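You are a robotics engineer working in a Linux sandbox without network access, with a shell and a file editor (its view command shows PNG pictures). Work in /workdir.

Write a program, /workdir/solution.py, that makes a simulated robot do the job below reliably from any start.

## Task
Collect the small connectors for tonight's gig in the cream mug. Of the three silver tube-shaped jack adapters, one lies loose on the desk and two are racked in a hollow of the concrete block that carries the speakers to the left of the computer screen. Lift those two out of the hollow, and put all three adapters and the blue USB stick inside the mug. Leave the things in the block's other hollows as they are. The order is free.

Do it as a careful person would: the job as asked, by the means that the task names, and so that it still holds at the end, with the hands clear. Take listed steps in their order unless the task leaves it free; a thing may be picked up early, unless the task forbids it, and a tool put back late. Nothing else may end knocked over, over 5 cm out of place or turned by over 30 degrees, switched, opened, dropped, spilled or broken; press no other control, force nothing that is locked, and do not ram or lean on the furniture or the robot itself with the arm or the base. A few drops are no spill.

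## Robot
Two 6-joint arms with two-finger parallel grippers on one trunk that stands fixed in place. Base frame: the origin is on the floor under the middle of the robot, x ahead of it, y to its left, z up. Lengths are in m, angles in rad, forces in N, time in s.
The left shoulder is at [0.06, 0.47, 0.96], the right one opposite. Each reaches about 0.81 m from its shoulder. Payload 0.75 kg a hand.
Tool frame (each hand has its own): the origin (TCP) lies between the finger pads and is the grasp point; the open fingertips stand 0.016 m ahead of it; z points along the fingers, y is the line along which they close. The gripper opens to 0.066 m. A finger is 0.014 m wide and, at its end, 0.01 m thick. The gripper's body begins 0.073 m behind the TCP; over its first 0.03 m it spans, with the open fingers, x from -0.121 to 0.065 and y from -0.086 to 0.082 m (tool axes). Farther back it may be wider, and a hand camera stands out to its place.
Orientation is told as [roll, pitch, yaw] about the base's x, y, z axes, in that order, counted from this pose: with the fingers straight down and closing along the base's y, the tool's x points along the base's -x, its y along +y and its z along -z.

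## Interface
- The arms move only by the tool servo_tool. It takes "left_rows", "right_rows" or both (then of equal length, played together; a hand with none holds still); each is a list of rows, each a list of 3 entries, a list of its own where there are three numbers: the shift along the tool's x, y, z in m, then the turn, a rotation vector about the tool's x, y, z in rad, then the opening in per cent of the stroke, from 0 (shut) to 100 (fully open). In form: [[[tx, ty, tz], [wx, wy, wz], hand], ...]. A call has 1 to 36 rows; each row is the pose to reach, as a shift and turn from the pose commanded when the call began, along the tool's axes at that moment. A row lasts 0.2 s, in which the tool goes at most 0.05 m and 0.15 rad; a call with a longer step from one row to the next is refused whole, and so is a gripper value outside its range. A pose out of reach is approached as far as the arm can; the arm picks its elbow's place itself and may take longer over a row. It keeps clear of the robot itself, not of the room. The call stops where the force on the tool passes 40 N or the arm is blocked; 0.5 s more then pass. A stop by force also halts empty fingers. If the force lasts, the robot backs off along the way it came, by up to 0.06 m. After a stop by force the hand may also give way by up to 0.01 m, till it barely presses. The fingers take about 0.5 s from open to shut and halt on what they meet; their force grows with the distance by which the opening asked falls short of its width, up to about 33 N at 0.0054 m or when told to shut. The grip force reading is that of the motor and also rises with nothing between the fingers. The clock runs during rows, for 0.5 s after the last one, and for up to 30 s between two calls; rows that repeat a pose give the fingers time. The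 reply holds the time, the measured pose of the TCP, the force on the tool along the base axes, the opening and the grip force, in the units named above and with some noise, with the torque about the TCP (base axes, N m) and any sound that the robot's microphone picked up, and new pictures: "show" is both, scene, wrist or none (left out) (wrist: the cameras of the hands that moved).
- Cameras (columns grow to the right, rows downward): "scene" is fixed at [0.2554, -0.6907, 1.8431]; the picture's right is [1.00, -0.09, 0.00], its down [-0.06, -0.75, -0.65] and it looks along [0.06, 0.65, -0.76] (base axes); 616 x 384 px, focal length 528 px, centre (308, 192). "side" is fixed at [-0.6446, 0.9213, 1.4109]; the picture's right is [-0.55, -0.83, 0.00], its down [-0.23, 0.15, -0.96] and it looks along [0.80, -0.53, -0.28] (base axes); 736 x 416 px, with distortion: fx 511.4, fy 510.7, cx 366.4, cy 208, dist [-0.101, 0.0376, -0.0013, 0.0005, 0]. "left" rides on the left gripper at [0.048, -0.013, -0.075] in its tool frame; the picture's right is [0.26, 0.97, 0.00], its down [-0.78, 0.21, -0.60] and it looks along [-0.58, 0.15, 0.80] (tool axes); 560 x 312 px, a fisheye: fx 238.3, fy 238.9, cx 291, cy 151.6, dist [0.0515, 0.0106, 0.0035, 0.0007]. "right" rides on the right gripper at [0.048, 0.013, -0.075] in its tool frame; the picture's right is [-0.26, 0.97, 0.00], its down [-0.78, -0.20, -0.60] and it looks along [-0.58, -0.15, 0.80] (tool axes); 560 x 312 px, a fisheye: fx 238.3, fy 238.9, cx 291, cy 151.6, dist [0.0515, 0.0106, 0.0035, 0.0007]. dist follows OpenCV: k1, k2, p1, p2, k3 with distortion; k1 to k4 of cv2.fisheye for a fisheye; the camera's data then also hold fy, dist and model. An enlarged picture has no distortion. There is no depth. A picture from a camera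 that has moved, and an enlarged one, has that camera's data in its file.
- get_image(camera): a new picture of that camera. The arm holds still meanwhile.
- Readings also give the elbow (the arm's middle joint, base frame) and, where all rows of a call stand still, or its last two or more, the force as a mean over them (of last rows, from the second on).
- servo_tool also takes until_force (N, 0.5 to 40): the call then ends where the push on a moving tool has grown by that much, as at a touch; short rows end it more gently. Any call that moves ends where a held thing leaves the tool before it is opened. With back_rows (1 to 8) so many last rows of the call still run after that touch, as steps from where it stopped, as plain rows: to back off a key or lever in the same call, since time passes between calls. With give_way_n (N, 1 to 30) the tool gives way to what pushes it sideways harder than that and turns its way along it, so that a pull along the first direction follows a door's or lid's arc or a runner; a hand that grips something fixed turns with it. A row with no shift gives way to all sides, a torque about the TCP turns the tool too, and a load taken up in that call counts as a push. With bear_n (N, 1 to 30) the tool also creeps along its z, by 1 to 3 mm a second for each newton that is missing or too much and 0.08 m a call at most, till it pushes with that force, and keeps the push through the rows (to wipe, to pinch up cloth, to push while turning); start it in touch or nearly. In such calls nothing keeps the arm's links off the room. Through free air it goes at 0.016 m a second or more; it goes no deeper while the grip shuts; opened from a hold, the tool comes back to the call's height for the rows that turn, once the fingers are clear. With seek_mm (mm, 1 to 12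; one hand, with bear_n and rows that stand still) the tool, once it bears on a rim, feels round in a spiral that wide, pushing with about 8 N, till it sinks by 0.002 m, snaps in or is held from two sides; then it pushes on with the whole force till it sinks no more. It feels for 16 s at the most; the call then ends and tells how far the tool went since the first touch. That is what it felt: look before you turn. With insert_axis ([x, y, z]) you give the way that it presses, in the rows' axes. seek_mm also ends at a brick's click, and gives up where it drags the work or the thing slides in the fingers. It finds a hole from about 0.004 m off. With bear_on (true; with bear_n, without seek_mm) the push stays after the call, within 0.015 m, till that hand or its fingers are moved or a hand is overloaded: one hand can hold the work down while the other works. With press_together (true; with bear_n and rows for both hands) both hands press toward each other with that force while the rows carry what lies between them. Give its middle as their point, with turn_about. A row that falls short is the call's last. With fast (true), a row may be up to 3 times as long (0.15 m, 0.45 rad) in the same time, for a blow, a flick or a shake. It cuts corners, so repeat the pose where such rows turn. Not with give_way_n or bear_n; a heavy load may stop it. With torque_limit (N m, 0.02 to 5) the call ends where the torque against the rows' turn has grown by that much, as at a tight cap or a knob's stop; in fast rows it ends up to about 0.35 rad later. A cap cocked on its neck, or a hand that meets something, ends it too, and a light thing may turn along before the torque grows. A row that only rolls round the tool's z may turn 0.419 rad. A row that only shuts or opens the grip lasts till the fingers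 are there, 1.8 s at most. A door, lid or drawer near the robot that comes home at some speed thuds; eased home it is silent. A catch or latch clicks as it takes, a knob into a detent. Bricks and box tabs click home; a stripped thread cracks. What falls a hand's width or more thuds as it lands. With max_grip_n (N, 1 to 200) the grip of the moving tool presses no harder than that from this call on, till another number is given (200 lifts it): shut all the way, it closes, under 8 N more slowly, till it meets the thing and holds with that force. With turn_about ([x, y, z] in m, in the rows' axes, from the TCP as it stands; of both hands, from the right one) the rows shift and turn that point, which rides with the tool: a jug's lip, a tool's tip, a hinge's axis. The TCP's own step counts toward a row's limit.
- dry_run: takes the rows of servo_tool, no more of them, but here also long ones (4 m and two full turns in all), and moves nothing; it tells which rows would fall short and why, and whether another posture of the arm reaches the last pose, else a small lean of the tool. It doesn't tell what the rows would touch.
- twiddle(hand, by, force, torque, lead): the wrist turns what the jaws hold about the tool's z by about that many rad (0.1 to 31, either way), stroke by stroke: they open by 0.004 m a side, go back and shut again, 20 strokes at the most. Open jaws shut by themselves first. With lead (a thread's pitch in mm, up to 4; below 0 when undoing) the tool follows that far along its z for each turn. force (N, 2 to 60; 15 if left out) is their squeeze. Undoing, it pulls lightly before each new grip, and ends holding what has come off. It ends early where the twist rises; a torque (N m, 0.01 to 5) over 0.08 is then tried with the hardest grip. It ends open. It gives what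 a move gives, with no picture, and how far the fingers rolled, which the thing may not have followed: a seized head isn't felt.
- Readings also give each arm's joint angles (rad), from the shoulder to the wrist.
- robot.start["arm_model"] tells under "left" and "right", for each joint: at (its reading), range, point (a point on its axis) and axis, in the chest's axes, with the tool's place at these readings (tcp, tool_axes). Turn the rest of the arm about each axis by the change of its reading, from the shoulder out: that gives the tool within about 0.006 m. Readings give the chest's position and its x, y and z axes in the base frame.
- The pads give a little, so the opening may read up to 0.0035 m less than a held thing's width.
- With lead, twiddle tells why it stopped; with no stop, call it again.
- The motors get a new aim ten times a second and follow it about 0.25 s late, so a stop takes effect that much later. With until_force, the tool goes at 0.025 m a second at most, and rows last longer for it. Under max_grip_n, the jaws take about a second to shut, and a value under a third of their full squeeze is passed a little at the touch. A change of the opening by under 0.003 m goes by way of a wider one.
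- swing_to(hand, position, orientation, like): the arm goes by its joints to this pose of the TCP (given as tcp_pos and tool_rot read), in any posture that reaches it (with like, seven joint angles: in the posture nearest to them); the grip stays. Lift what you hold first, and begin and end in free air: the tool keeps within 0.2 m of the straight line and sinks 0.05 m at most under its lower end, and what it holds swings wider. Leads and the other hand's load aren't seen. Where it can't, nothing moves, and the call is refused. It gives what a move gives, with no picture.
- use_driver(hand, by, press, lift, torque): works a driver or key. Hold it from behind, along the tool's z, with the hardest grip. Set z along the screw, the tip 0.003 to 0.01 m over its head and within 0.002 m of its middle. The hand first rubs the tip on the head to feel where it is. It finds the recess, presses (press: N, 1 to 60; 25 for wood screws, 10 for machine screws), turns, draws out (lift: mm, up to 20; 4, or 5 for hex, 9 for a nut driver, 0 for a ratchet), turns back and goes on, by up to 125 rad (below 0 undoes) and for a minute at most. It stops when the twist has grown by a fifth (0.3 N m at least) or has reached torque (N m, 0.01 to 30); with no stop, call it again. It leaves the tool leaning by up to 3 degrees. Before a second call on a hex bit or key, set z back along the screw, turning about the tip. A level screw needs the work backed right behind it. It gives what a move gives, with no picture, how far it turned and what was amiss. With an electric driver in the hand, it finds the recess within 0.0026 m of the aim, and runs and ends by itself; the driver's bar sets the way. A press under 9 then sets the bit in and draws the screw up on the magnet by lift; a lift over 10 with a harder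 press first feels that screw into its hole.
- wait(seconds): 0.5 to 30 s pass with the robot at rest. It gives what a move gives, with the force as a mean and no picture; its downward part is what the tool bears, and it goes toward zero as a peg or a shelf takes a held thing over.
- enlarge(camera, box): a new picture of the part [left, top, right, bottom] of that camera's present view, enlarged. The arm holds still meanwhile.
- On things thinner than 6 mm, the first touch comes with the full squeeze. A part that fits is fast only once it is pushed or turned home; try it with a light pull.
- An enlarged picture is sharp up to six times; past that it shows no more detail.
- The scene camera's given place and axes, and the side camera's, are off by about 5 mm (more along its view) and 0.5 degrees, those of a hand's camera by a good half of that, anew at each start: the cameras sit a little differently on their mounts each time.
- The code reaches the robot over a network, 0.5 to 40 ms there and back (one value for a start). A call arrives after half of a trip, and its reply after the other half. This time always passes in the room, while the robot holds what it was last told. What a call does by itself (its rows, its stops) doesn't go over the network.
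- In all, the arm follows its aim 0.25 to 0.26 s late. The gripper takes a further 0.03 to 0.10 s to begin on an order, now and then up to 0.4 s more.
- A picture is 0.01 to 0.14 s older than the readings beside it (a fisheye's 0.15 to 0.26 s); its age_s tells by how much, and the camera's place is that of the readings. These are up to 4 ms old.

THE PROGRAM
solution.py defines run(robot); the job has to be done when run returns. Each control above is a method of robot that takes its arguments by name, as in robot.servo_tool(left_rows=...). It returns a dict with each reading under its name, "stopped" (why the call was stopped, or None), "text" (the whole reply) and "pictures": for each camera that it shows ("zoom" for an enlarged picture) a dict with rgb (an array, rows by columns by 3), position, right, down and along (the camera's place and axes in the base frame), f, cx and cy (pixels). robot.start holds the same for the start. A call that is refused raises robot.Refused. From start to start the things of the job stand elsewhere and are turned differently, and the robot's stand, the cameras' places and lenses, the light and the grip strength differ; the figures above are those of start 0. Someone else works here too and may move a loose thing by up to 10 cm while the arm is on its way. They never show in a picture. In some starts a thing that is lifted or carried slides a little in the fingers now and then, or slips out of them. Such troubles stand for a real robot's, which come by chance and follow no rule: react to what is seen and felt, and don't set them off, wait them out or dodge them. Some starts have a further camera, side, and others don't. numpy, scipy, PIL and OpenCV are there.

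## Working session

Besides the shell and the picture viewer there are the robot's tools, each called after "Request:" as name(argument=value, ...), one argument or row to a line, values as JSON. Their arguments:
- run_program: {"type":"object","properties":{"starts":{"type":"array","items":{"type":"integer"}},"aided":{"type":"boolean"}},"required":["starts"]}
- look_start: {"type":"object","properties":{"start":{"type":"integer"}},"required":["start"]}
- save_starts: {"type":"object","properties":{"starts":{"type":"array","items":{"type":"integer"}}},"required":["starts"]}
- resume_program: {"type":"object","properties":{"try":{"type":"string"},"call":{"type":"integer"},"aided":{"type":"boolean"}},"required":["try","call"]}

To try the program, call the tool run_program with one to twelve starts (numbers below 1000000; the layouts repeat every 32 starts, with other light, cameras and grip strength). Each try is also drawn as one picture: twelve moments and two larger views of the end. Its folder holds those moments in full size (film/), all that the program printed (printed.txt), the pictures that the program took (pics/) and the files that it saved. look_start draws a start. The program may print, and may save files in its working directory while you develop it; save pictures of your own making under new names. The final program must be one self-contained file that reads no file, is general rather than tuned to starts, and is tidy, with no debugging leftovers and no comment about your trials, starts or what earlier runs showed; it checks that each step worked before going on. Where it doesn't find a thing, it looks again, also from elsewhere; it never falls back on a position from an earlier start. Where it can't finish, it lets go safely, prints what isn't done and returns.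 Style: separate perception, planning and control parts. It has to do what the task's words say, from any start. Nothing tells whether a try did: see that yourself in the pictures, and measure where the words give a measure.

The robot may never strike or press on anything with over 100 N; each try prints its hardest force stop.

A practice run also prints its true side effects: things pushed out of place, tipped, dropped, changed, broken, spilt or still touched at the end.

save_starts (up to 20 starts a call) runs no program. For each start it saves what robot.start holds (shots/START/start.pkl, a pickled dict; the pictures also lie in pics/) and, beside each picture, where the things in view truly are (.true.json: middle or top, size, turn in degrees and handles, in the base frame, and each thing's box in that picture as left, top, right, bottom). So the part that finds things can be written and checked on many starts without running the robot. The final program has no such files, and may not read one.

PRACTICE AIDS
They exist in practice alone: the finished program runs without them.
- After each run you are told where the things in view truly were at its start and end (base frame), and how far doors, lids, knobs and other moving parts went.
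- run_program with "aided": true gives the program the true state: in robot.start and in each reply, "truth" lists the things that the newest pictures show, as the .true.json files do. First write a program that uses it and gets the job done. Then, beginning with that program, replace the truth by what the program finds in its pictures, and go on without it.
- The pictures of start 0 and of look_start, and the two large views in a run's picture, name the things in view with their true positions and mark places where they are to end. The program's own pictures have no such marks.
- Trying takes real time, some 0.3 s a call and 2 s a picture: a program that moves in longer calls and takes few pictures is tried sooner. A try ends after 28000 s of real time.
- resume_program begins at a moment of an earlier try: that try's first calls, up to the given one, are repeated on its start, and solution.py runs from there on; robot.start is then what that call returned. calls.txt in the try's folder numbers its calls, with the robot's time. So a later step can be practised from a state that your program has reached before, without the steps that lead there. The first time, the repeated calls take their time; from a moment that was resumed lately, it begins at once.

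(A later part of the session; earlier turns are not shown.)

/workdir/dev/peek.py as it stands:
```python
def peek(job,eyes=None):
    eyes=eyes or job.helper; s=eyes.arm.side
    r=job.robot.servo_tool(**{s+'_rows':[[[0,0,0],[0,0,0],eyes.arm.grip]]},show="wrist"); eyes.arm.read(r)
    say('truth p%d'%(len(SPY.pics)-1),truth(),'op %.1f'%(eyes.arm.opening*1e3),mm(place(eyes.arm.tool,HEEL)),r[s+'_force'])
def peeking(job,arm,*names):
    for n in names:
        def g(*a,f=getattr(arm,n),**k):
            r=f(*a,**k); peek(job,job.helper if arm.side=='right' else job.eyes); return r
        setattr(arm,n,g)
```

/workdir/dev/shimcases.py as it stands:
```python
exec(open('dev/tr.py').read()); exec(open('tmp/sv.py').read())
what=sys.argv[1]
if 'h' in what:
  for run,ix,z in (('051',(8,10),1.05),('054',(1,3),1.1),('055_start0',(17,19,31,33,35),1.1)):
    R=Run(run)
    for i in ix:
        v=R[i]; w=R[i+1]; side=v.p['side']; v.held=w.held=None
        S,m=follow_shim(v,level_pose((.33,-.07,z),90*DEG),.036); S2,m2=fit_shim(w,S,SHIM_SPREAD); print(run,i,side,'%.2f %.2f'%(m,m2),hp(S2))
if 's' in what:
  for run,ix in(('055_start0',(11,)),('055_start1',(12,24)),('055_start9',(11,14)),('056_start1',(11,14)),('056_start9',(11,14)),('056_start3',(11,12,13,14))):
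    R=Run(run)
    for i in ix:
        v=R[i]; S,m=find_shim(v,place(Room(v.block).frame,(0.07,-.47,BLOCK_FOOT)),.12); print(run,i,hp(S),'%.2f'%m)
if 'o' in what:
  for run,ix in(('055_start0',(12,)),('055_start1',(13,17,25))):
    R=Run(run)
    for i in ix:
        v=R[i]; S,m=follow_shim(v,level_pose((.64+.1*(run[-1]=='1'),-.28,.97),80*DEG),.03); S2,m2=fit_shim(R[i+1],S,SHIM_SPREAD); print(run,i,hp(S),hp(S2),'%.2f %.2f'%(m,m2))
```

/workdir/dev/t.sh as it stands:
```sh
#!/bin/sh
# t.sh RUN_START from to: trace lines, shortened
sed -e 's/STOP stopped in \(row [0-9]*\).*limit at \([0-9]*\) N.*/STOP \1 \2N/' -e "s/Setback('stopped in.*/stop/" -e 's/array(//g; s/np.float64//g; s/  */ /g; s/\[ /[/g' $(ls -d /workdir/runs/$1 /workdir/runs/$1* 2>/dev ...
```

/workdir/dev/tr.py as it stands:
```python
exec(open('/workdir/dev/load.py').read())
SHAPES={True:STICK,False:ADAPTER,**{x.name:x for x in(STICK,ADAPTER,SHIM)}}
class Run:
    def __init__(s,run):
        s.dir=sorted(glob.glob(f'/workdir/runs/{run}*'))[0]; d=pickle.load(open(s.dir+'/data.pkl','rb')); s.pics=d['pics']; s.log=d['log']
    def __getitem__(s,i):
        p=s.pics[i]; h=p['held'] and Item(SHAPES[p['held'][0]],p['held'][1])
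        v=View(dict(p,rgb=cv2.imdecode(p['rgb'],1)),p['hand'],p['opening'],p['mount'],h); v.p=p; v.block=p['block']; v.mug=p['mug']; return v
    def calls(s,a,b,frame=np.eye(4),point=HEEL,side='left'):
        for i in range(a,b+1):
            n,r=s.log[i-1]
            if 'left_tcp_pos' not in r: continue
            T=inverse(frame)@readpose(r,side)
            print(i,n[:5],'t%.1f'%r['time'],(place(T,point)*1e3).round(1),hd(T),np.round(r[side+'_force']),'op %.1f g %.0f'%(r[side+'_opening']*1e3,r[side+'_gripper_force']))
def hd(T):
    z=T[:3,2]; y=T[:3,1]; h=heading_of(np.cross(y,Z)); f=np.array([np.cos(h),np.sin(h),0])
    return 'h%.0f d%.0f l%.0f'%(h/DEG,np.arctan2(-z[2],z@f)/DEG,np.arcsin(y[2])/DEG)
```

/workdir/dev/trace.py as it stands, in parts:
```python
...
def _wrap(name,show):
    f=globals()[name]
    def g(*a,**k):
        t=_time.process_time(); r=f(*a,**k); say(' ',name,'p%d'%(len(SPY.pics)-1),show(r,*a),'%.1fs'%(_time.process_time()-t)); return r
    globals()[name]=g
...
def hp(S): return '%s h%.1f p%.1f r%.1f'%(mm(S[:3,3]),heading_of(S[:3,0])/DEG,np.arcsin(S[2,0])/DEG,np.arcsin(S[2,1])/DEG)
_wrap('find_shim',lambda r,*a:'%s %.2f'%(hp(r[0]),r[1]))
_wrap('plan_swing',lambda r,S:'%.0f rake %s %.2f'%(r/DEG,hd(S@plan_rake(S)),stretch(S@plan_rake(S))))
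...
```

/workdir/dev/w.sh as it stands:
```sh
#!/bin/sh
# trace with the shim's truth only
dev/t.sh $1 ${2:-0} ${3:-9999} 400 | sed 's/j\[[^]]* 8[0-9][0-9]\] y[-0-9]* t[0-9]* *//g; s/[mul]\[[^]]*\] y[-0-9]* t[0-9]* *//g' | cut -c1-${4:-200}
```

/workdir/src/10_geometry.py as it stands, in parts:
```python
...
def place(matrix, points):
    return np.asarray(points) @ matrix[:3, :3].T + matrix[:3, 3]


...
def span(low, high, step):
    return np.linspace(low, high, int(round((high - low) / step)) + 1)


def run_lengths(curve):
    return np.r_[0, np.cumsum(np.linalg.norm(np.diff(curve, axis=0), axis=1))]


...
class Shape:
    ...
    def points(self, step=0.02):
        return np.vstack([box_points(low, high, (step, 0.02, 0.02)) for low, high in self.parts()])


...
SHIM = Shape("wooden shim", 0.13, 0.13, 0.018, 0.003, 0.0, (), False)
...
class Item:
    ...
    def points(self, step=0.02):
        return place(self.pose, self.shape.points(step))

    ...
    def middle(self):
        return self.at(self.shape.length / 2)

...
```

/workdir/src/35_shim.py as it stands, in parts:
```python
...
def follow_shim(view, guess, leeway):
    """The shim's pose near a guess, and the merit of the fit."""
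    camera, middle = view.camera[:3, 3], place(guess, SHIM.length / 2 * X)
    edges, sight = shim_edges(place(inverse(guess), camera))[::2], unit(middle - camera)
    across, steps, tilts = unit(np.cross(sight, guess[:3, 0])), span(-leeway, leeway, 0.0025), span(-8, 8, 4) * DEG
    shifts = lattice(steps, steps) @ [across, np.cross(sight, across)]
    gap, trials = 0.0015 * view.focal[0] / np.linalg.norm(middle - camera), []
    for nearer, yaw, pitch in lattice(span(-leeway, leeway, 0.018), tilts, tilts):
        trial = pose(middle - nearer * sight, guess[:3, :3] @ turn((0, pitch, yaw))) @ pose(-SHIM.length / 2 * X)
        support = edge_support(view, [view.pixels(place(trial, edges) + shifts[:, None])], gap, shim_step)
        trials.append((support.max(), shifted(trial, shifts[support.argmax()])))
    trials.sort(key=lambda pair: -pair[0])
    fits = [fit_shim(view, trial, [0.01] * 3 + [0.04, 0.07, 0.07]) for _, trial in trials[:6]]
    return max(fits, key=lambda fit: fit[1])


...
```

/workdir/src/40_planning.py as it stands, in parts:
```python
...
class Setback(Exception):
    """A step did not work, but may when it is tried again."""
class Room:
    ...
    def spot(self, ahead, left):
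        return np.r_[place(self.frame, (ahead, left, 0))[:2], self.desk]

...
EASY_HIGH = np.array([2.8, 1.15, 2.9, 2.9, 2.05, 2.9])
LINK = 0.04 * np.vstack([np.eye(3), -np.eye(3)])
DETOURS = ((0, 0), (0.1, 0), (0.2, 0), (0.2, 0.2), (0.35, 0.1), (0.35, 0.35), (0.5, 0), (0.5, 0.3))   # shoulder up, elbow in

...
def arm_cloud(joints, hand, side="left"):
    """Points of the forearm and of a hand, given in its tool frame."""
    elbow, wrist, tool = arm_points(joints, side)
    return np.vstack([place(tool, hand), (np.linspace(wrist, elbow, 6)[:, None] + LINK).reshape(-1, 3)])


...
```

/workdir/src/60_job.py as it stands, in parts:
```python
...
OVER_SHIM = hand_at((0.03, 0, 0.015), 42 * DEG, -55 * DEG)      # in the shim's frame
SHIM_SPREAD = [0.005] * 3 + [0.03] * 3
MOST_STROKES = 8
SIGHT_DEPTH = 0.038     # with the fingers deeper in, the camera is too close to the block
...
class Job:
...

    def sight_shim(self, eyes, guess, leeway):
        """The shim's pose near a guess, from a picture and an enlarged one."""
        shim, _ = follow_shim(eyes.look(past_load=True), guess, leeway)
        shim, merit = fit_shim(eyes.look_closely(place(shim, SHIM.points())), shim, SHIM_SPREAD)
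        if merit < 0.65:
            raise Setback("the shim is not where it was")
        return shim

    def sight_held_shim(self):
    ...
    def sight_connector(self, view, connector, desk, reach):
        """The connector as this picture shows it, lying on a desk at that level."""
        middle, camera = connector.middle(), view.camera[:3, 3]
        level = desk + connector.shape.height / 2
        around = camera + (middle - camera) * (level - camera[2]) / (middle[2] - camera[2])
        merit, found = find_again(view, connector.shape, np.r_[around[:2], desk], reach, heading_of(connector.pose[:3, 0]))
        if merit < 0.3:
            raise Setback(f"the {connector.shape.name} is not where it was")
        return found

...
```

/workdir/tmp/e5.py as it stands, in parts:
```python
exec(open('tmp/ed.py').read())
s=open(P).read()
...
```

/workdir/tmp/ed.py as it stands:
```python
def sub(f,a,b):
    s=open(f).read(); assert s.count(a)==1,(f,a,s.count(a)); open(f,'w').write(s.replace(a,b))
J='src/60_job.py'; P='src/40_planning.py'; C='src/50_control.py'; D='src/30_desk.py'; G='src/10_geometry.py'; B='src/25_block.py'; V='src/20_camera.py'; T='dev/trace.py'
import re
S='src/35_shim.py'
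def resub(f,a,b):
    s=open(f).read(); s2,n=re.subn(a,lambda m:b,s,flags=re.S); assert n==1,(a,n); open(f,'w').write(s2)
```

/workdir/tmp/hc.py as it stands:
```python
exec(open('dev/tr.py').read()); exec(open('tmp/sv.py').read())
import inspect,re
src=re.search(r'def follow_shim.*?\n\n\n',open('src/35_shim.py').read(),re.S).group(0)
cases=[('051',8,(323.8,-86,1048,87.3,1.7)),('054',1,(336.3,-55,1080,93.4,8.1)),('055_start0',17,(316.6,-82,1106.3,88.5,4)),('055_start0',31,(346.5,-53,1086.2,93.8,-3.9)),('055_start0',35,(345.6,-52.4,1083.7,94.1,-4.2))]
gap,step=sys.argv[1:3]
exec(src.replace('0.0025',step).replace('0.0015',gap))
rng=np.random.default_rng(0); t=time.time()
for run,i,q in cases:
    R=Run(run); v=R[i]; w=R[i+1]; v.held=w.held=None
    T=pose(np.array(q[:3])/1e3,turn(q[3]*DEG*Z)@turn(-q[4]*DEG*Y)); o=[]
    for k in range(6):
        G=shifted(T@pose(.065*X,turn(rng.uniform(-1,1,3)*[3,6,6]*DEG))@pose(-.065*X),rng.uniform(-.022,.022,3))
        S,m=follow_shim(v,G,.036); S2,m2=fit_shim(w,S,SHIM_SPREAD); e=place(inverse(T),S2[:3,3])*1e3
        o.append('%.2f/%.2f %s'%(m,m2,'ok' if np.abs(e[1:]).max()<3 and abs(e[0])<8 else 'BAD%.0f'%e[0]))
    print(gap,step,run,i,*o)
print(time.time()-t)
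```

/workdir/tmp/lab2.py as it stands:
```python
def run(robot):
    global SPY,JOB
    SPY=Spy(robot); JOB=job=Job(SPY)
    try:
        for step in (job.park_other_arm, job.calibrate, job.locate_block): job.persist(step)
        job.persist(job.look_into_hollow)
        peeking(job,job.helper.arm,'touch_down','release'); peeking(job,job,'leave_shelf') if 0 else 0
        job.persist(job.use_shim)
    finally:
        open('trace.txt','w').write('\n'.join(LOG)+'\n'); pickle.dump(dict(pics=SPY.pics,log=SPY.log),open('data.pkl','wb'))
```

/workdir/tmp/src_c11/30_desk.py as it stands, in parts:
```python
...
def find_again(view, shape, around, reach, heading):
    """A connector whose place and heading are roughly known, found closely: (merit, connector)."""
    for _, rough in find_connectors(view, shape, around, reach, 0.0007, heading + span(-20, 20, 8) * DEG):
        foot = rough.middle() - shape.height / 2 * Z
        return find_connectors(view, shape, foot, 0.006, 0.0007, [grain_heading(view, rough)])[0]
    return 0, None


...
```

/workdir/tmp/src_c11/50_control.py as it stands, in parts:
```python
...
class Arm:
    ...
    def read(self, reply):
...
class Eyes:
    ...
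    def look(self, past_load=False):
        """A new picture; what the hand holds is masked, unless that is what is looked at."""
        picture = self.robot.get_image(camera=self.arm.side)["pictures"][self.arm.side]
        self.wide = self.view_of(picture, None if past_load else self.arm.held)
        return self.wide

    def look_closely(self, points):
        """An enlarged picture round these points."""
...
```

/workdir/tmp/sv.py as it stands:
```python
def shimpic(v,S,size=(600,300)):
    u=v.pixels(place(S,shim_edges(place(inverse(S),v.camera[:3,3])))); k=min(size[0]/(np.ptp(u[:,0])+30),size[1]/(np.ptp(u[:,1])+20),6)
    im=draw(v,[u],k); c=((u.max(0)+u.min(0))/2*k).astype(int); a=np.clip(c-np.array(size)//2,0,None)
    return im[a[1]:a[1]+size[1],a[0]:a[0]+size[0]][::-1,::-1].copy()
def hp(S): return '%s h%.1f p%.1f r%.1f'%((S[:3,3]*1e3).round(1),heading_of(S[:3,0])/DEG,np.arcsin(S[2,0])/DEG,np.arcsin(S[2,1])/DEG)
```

```bash
cd /workdir; sed -i 's/S,m=follow_shim(v,G,.036)/S,m=follow_shim(w,G,.036)/' tmp/hc.py; (python3 tmp/hc.py 0.0015 0.0025 > tmp/o1.txt &  python3 tmp/hc.py 0.0022 0.003 > tmp/o2.txt; wait); cat tmp/o1.txt tmp/o2.txt
```

```text
0.0015 0.0025 051 8 0.93/0.95 ok 0.95/0.95 ok 0.92/0.95 ok 0.96/0.96 ok 0.94/0.95 ok 0.95/0.96 ok
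0.0015 0.0025 054 1 0.97/0.97 ok 0.97/0.96 ok 0.97/0.97 ok 0.96/0.97 ok 0.96/0.97 ok 0.97/0.97 ok
0.0015 0.0025 055_start0 17 1.00/1.00 ok 0.97/0.97 ok 0.98/1.00 ok 0.97/0.97 ok 1.00/1.00 ok 0.98/0.99 ok
0.0015 0.0025 055_start0 31 0.93/0.91 BAD0 0.90/0.93 ok 0.94/0.92 ok 0.89/0.87 ok 0.91/0.93 ok 0.90/0.92 ok
0.0015 0.0025 055_start0 35 0.90/0.95 ok 0.94/0.94 BAD0 0.92/0.92 ok 0.93/0.94 ok 0.93/0.93 ok 0.71/0.71 BAD51
74.36373138427734
0.0022 0.003 051 8 0.96/0.95 ok 0.96/0.94 ok 0.95/0.95 ok 0.96/0.94 ok 0.95/0.94 ok 0.96/0.95 ok
0.0022 0.003 054 1 0.97/0.97 ok 0.97/0.97 ok 0.97/0.97 ok 0.97/0.97 ok 0.97/0.97 ok 0.97/0.97 ok
0.0022 0.003 055_start0 17 1.00/1.00 ok 0.98/0.97 ok 1.00/1.00 ok 0.97/0.97 ok 0.99/0.98 ok 0.99/0.97 ok
0.0022 0.003 055_start0 31 0.67/0.66 BAD34 0.91/0.94 ok 0.94/0.92 ok 0.93/0.93 ok 0.94/0.93 ok 0.90/0.90 ok
0.0022 0.003 055_start0 35 0.94/0.94 ok 0.94/0.94 BAD0 0.92/0.93 ok 0.93/0.94 ok 0.89/0.89 ok 0.91/0.94 ok
57.731531620025635
```

```bash
cd /workdir; cat > tmp/e.py <<'EOF'
exec(open('tmp/ed.py').read())
resub(J,r'    def sight_shim\(.*?return shim\n','''    def sight_shim(self, eyes, guess, leeway):
        """The shim's pose near a guess, from an enlarged picture."""
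        eyes.look(past_load=True)
        shim, merit = follow_shim(eyes.look_closely(around(place(guess, SHIM.points()), leeway)), guess, leeway)
        if merit < 0.75:
            raise Setback("the shim is not where it was")
        return shim
''')
sub(J,'SHIM_SPREAD = [0.005] * 3 + [0.03] * 3\n','')
sub(G,'''def run_lengths(''','''def around(points, distance):
    """Six points round each of these."""
    return (points[:, None] + distance * np.array([X, Y, Z, -X, -Y, -Z])).reshape(-1, 3)


def run_lengths(''')
sub(P,'LINK = 0.04 * np.vstack([np.eye(3), -np.eye(3)])\n','')
sub(P,'(np.linspace(wrist, elbow, 6)[:, None] + LINK).reshape(-1, 3)','around(np.linspace(wrist, elbow, 6), 0.04)')
sub(S,'span(-leeway, leeway, 0.0025)','span(-leeway, leeway, 0.003)')
sub(S,'0.0015 * view.focal','0.002 * view.focal')
s=open(D).read(); s=re.sub(r'\baround\b','spot',s); open(D,'w').write(s)
s=open(S).read(); s=re.sub(r'\baround\b','spot',s); open(S,'w').write(s)
sub(J,'''        around = camera + (middle - camera) * (level - camera[2]) / (middle[2] - camera[2])
        merit, found = find_again(view, connector.shape, np.r_[around[:2], desk]''','''        spot = camera + (middle - camera) * (level - camera[2]) / (middle[2] - camera[2])
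        merit, found = find_again(view, connector.shape, np.r_[spot[:2], desk]''')
sub(T,"_wrap('find_shim'","_wrap('follow_shim',lambda r,*a:'%.2f'%r[1])\n_wrap('find_shim'")
EOF
python3 tmp/e.py; sed -i 's/SHIM_SPREAD/[.005]*3+[.03]*3/g' dev/shimcases.py tmp/hc.py; python3 dev/shimcases.py s;  ./mk.sh dev/trace.py dev/peek.py tmp/lab2.py
```

```text
055_start0 11 [ 656.  -284.9  962.8] h83.4 p0.1 r0.5 0.97
055_start1 12 [ 755.6 -278.2  959.9] h83.4 p4.1 r0.2 0.92
055_start1 24 [ 740.9 -277.9  971.9] h80.6 p1.9 r2.2 0.94
055_start9 11 [ 740.  -222.2  981.1] h80.1 p-3.8 r0.6 0.99
055_start9 14 [ 759.2 -220.1  967.9] h86.9 p0.8 r-1.0 0.93
056_start1 11 [ 740.9 -278.   971.2] h80.7 p2.1 r2.3 0.96
056_start1 14 [ 747.6 -277.9  966.7] h83.3 p4.1 r1.4 0.94
056_start9 11 [ 739.7 -222.5  982.3] h80.1 p-4.0 r0.5 0.99
056_start9 14 [ 754.8 -220.   970.6] h84.8 p-0.6 r-0.5 0.93
056_start3 11 [ 692.4 -280.9  948.4] h81.2 p2.3 r2.1 0.96
056_start3 12 [ 693.7 -272.1  943.6] h81.7 p3.8 r0.8 0.99
056_start3 13 [ 700.  -291.4  953.3] h80.0 p-0.1 r2.6 0.88
056_start3 14 [ 681.5 -272.7  953.6] h77.9 p-0.9 r2.2 0.83
```

Request:
run_program(
  starts=[1,3],
  aided=true,
)

```text
start 1: the program ran to its end; ended at 443 s after 240 calls; force stops 0; side effects: none; picture: runs/057_start1/film.png
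truly, at the start (base frame, m): jack adapter middle [0.692, 0.283, 1.0], turned -58.0 degrees; mug middle [0.464, 0.033, 0.847], turned -85.0 degrees; jack adapter middle [0.714, 0.25, 1.0], turned -60.0 degrees; jack adapter middle [0.524, 0.13, 0.806], turned -90.0 degrees; usb stick middle [0.596, 0.07, 0.804], turned -90.0 degrees; piano c 2 key middle [0.442, -0.048, 0.73], turned to -0.0 degrees (shut 0.0, open 3.0); piano d 2 key middle [0.443, -0.072, 0.731], turned to -0.0 degrees (shut 0.0, open 3.0); piano e 2 key middle [0.442, -0.096, 0.73], turned to -0.0 degrees (shut 0.0, open 3.0); piano f 2 key middle [0.441, -0.119, 0.73], turned to -0.0 degrees (shut 0.0, open 3.0); floor lamp switch middle [0.635, 0.93, 0.991], turned to 24.0 degrees (shut 0.0, open 24.0); piano g 2 key middle [0.442, -0.142, 0.73], turned to -0.0 degrees (shut 0.0, open 3.0); piano a 2 key middle [0.442, -0.167, 0.73], turned to -0.0 degrees (shut 0.0, open 3.0); piano b 2 key middle [0.441, -0.19, 0.73], turned to -0.0 degrees (shut 0.0, open 3.0); piano c 3 key middle [0.442, -0.213, 0.73], turned to -0.0 degrees (shut 0.0, open 3.0); piano d 3 key middle [0.443, -0.237, 0.731], turned to -0.0 degrees (shut 0.0, open 3.0); shift key middle [0.508, -0.299, 0.809], slid to -0.0 (shut 0.0, open 0.002)
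truly, at the end (base frame, m): jack adapter middle [0.692, 0.283, 1.0], turned -58.0 degrees; mug middle [0.464, 0.033, 0.847], turned -85.0 degrees; jack adapter middle [0.714, 0.25, 1.0], turned -60.0 degrees; jack adapter middle [0.524, 0.13, 0.806], turned -90.0 degrees; usb stick middle [0.596, 0.07, 0.804], turned -90.0 degrees; recorder record button middle [0.622, 0.242, 0.875], slid to -0.0 (shut 0.0, open 0.002); recorder play button middle [0.618, 0.26, 0.875], slid to -0.0 (shut 0.0, open 0.002); recorder check button middle [0.614, 0.278, 0.875], slid to -0.0 (shut 0.0, open 0.002); recorder new button middle [0.61, 0.296, 0.875], slid to -0.0 (shut 0.0, open 0.002); recorder power button middle [0.606, 0.314, 0.875], slid to -0.0 (shut 0.0, open 0.002); portable recorder middle [0.638, 0.283, 0.848], turned -78.0 degrees; left key middle [0.483, -0.561, 0.807], slid to -0.0 (shut 0.0, open 0.002); pocket tuner middle [0.761, 0.176, 1.013], turned -59.0 degrees; down key middle [0.482, -0.58, 0.807], slid to -0.0 (shut 0.0, open 0.002); ctrl key middle [0.484, -0.529, 0.807], slid to -0.0 (shut 0.0, open 0.002); right key middle [0.482, -0.599, 0.807], slid to -0.0 (shut 0.0, open 0.002)
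truly, parts that move: piano c 2 key turns from 0 (shut) to 3 (open) degrees: -0 at the start, -0 to -0 on the way, -0 at the end; piano d 2 key turns from 0 (shut) to 3 (open) degrees: -0 at the start, -0 to -0 on the way, -0 at the end; piano e 2 key turns from 0 (shut) to 3 (open) degrees: -0 at the start, -0 to -0 on the way, -0 at the end; piano f 2 key turns from 0 (shut) to 3 (open) degrees: -0 at the start, -0 to -0 on the way, -0 at the end; floor lamp switch turns from 0 (shut) to 24 (open) degrees: 24 at the start, 24 to 24 on the way, 24 at the end; piano g 2 key turns from 0 (shut) to 3 (open) degrees: -0 at the start, -0 to -0 on the way, -0 at the end; piano a 2 key turns from 0 (shut) to 3 (open) degrees: -0 at the start, -0 to -0 on the way, -0 at the end; piano b 2 key turns from 0 (shut) to 3 (open) degrees: -0 at the start, -0 to -0 on the way, -0 at the end
Setback: the shim is not where it was
Setback: the wooden shim has slipped out of the fingers
Setback: the shim is not where it was

start 3: the program ran to its end; ended at 254 s after 137 calls; force stops 0; side effects: none; picture: runs/057_start3/film.png
truly, at the start (base frame, m): jack adapter middle [0.642, 0.283, 1.0], turned -58.0 degrees; mug middle [0.461, -0.057, 0.847], turned 33.0 degrees; jack adapter middle [0.664, 0.25, 1.0], turned -60.0 degrees; jack adapter middle [0.474, 0.13, 0.806], turned -90.0 degrees; usb stick middle [0.546, 0.07, 0.804], turned -90.0 degrees; ctrl key middle [0.44, -0.289, 0.807], slid to -0.0 (shut 0.0, open 0.002); fn key middle [0.439, -0.313, 0.807], slid to -0.0 (shut 0.0, open 0.002); shift key middle [0.458, -0.299, 0.809], slid to -0.0 (shut 0.0, open 0.002); alt key middle [0.439, -0.336, 0.807], slid to -0.0 (shut 0.0, open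 0.002); caps key middle [0.476, -0.295, 0.81], slid to -0.0 (shut 0.0, open 0.002); z key middle [0.457, -0.329, 0.809], slid to -0.0 (shut 0.0, open 0.002); a key middle [0.475, -0.321, 0.81], slid to -0.0 (shut 0.0, open 0.002); x key middle [0.456, -0.348, 0.809], slid to -0.0 (shut 0.0, open 0.002); tab key middle [0.494, -0.293, 0.812], slid to -0.0 (shut 0.0, open 0.002); s key middle [0.475, -0.339, 0.81], slid to -0.0 (shut 0.0, open 0.002); q key middle [0.493, -0.316, 0.812], slid to -0.0 (shut 0.0, open 0.002)
truly, at the end (base frame, m): jack adapter middle [0.642, 0.283, 1.0], turned -58.0 degrees; mug middle [0.461, -0.057, 0.847], turned 33.0 degrees; jack adapter middle [0.664, 0.25, 1.0], turned -60.0 degrees; jack adapter middle [0.474, 0.13, 0.806], turned -90.0 degrees; usb stick middle [0.546, 0.07, 0.804], turned -90.0 degrees; recorder record button middle [0.572, 0.242, 0.875], slid to -0.0 (shut 0.0, open 0.002); recorder play button middle [0.568, 0.26, 0.875], slid to -0.0 (shut 0.0, open 0.002); recorder check button middle [0.564, 0.278, 0.875], slid to -0.0 (shut 0.0, open 0.002); recorder new button middle [0.56, 0.296, 0.875], slid to -0.0 (shut 0.0, open 0.002); recorder power button middle [0.556, 0.314, 0.875], slid to -0.0 (shut 0.0, open 0.002); pocket tuner middle [0.711, 0.176, 1.013], turned -59.0 degrees; portable recorder middle [0.588, 0.283, 0.848], turned -78.0 degrees; left key middle [0.433, -0.561, 0.807], slid to -0.0 (shut 0.0, open 0.002); down key middle [0.432, -0.58, 0.807], slid to -0.0 (shut 0.0, open 0.002); ctrl key middle [0.433, -0.529, 0.807], slid to -0.0 (shut 0.0, open 0.002); right key middle [0.432, -0.599, 0.807], slid to -0.0 (shut 0.0, open 0.002)
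truly, parts that move: ctrl key slides from 0 (shut) to 2 (open) mm: -0 at the start, -0 to -0 on the way, -0 at the end; fn key slides from 0 (shut) to 2 (open) mm: -0 at the start, -0 to -0 on the way, -0 at the end; shift key slides from 0 (shut) to 2 (open) mm: -0 at the start, -0 to -0 on the way, -0 at the end; alt key slides from 0 (shut) to 2 (open) mm: -0 at the start, -0 to -0 on the way, -0 at the end; caps key slides from 0 (shut) to 2 (open) mm: -0 at the start, -0 to -0 on the way, -0 at the end; z key slides from 0 (shut) to 2 (open) mm: -0 at the start, -0 to -0 on the way, -0 at the end; a key slides from 0 (shut) to 2 (open) mm: -0 at the start, -0 to -0 on the way, -0 at the end; x key slides from 0 (shut) to 2 (open) mm: -0 at the start, -0 to -0 on the way, -0 at the end
```

```bash
cd /workdir; sed -i "s/ | cut -c1-\${4:-200}/ | sed 's\/j\\\\[[^]]* 1000\\\\] y[-0-9]* t[0-9]* *\/\/g' | cut -c1-\${4:-200}/" dev/w.sh; for s in 1 3; do echo == $s; dev/w.sh 057_start$s 28 999 130 | grep -v "find_barrel\|plan_barrel\|look_into" | sed 's/| in hand.*//'; done
```

```text
== 1
30 take_shim
33 follow_shim p11 0.91 2.1s
33 find_shim p11 [745. -262.2 970.8] h74.1 p-3.6 r1.1 0.91 3.0s
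37 follow_shim p13 1.00 1.0s
37 sight_shim p13 [729.2 -279.1 980.3] h76.6 p-1.3 r2.4 
37 plan_swing p13 -28 rake h2 d25 l-1 0.00 0.0s
49 touch_down p13 952.4 F [-2. -1. 6.]
50 truth p14 w[745 -215 973] y-104 t0 op 0.0 [760.5 -265.2 972. ] [-3.0, -1.4, 6.2]
57 follow_shim p16 0.68 1.0s
57 EXC in sight_shim Setback('the shim is not where it was')
57 take_shim
60 follow_shim p17 0.94 2.2s
60 find_shim p17 [707.7 -268.9 973.3] h72.2 p0.9 r1.4 0.94 3.0s
64 follow_shim p19 0.99 1.1s
64 sight_shim p19 [707.2 -269.9 974.4] h71.9 p0.7 r0.6 
64 plan_swing p19 -16 rake h-3 d28 l1 0.00 0.0s
74 touch_down p19 958.7 F [-10. -4. 5.]
75 truth p20 w[724 -208 973] y-111 t0 op 0.1 [740.4 -260.4 971.7] [-10.0, -5.1, 6.1]
82 follow_shim p22 1.00 1.4s
82 sight_shim p22 [685.9 -258.8 977.5] h65.3 p0.8 r-0.2 
94 touch_down p23 975.0 F [-33. -5. 0.]
95 truth p24 w[707 -200 973] y-116 t0 op 39.3 [692.7 -240.9 975.1] [-30.9, -4.2, 0.3]
98 touch_down p24 974.6 F [35. 4. 7.]
99 truth p25 w[708 -201 973] y-115 t0 op 26.6 [695.1 -242.1 975.1] [33.2, 3.6, 5.0]
100 grip_shim p25 op 17.1 w[710 -202 974] y-113 t1 
103 STOP stopped in row 8 (right hand): the held thing left the tool; the commanded pose is now the measured one 
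104 EXC in take_shim Setback('the wooden shim has slipped out of the fingers')
106 take_shim
109 follow_shim p26 1.00 2.1s
109 find_shim p26 [677.9 -294.9 969.5] h68.8 p3.1 r0.3 1.00 2.9s
113 follow_shim p28 1.00 1.1s
113 sight_shim p28 [668.9 -293.8 978.7] h65.4 p-0.6 r1.4 
113 plan_swing p28 -4 rake h-10 d42 l-0 0.00 0.0s
126 touch_down p28 971.5 F [0. 0. 8.]
127 truth p29 w[696 -233 973] y-116 t0 op 0.0 [704.8 -285.7 971.6] [-0.5, 0.3, 9.0]
134 follow_shim p31 0.90 1.3s
134 sight_shim p31 [672.4 -290.5 978.1] h64.0 p1.0 r0.7 
147 touch_down p32 975.1 F [17. -2. 12.]
148 truth p33 w[696 -233 973] y-117 t0 op 39.1 [680.8 -272.2 975.4] [16.3, -0.7, 11.5]
151 touch_down p33 974.7 F [14. -3. 10.]
152 truth p34 w[697 -233 973] y-114 t0 op 25.7 [684.3 -274.2 974.8] [12.3, -1.1, 9.8]
153 grip_shim p34 op 16.8 w[701 -234 974] y-113 t0 
155 pass_shim
161 follow_shim p36 0.63 1.8s
161 EXC in sight_shim Setback('the shim is not where it was')
162 pass_shim
169 follow_shim p38 0.89 1.7s
169 sight_shim p38 [316.3 -78.3 1094.3] h98.6 p-5.8 r3.2 
172 follow_shim p40 0.94 0.3s
172 sight_shim p40 [317.6 -79.5 1096.1] h97.9 p-6.0 r4.1 
177 follow_shim p42 0.85 0.4s
177 sight_shim p42 [318.8 -80.5 1096.3] h97.7 p-5.6 r4.5 
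179 grip_shim p42 op 17.1 w[318 -9 1093] y-79 t6
181 truth p43 w[317 -9 1093] y-80 t6 op 39.8 [325.9 -50.8 1098.5] [2.8, 1.8, 1.8]
182 pull_forward
194 pass_shim
203 follow_shim p52 0.88 2.0s
203 sight_shim p52 [338.9 -55.5 1103.3] h92.4 p8.5 r-1.2 
207 follow_shim p54 0.95 0.4s
207 sight_shim p54 [338.8 -62.6 1102.6] h92.2 p8.7 r-2.9 
212 follow_shim p56 0.96 0.4s
212 sight_shim p56 [338.1 -63.2 1103. ] h92.1 p8.6 r-4.9 
218 grip_shim p56 op 16.9 w[334 2 1108] y-88 t9
220 lay_shim_back
220 plan_shim_return p56 [674.9 -277.9 981.2] h54.6 p-2.1 r1.7 0.0s
233 touch_down p56 974.6 F [-14. -2. 4.]
234 truth p57 w[712 -222 976] y-126 t2 op 16.9 [687.8 -258.3 975.1] [-14.1, -2.6, 3.2]
236 truth p58 w[711 -222 973] y-125 t0 op 30.0 [687.5 -258.4 975.6] [6.4, 0.3, 1.8]
== 3
28 take_shim
31 follow_shim p11 0.94 2.1s
31 find_shim p11 [702.3 -281.8 937. ] h86.6 p8.4 r0.8 0.94 3.0s
35 follow_shim p13 1.00 1.1s
35 sight_shim p13 [691.6 -264.3 958.3] h80.8 p1.0 r0.4 
35 plan_swing p13 -16 rake h6 d38 l1 0.00 0.0s
41 touch_down p13 964.7 F [10. 6. 12.]
42 truth p14 w[695 -215 973] y-104 t0 op 0.0 [723.6 -249.7 965.1] [10.5, 5.3, 11.0]
49 follow_shim p16 0.96 1.0s
49 sight_shim p16 [651.8 -261.7 967.6] h73.8 p0.0 r0.7 
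61 touch_down p17 971.0 F [-5. -2. 8.]
62 truth p18 w[672 -209 973] y-109 t0 op 39.9 [662.2 -240.3 971.1] [-3.9, -1.8, 7.7]
65 touch_down p18 970.4 F [11. -1. 15.]
66 truth p19 w[672 -209 973] y-109 t0 op 27.2 [660. -239.3 970.5] [11.2, -3.0, 14.9]
67 grip_shim p19 op 17.1 w[672 -208 974] y-110 t2 
71 pass_shim
77 follow_shim p21 0.83 2.2s
77 sight_shim p21 [313. -84.1 1073.9] h85.6 p7.7 r-0.1 
80 follow_shim p23 0.93 0.4s
80 sight_shim p23 [311.5 -84.6 1077.7] h85.4 p7.6 r0.1 
83 follow_shim p25 0.83 0.4s
83 sight_shim p25 [311.6 -84.6 1080.2] h85.5 p7.5 r0.1 
87 grip_shim p25 op 16.8 w[332 -10 1104] y-93 t5
89 truth p26 w[332 -10 1104] y-93 t5 op 39.8 [330.5 -46.6 1096.2] [2.7, 0.8, -0.4]
90 pull_forward
102 pass_shim
111 follow_shim p35 0.94 2.0s
111 sight_shim p35 [344.6 -52.7 1092.7] h93.9 p10.5 r0.3 
114 follow_shim p37 0.94 0.5s
114 sight_shim p37 [344.1 -56. 1096.7] h93.4 p10.3 r2.2 
117 follow_shim p39 0.93 0.4s
117 sight_shim p39 [345.8 -56.5 1097.2] h93.5 p10.2 r2.4 
119 grip_shim p39 op 16.8 w[343 6 1112] y-89 t11
121 lay_shim_back
121 plan_shim_return p39 [658.1 -262.6 958.5] h62.8 p0.8 r0.7 0.0s
130 touch_down p39 969.7 F [9. -1. 9.]
131 truth p40 w[690 -211 981] y-120 t2 op 16.8 [670.9 -242.4 969.8] [13.9, 0.7, 11.5]
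133 truth p41 w[690 -211 973] y-119 t0 op 30.1 [671.7 -242.7 969.7] [11.8, -0.8, 11.2]
```

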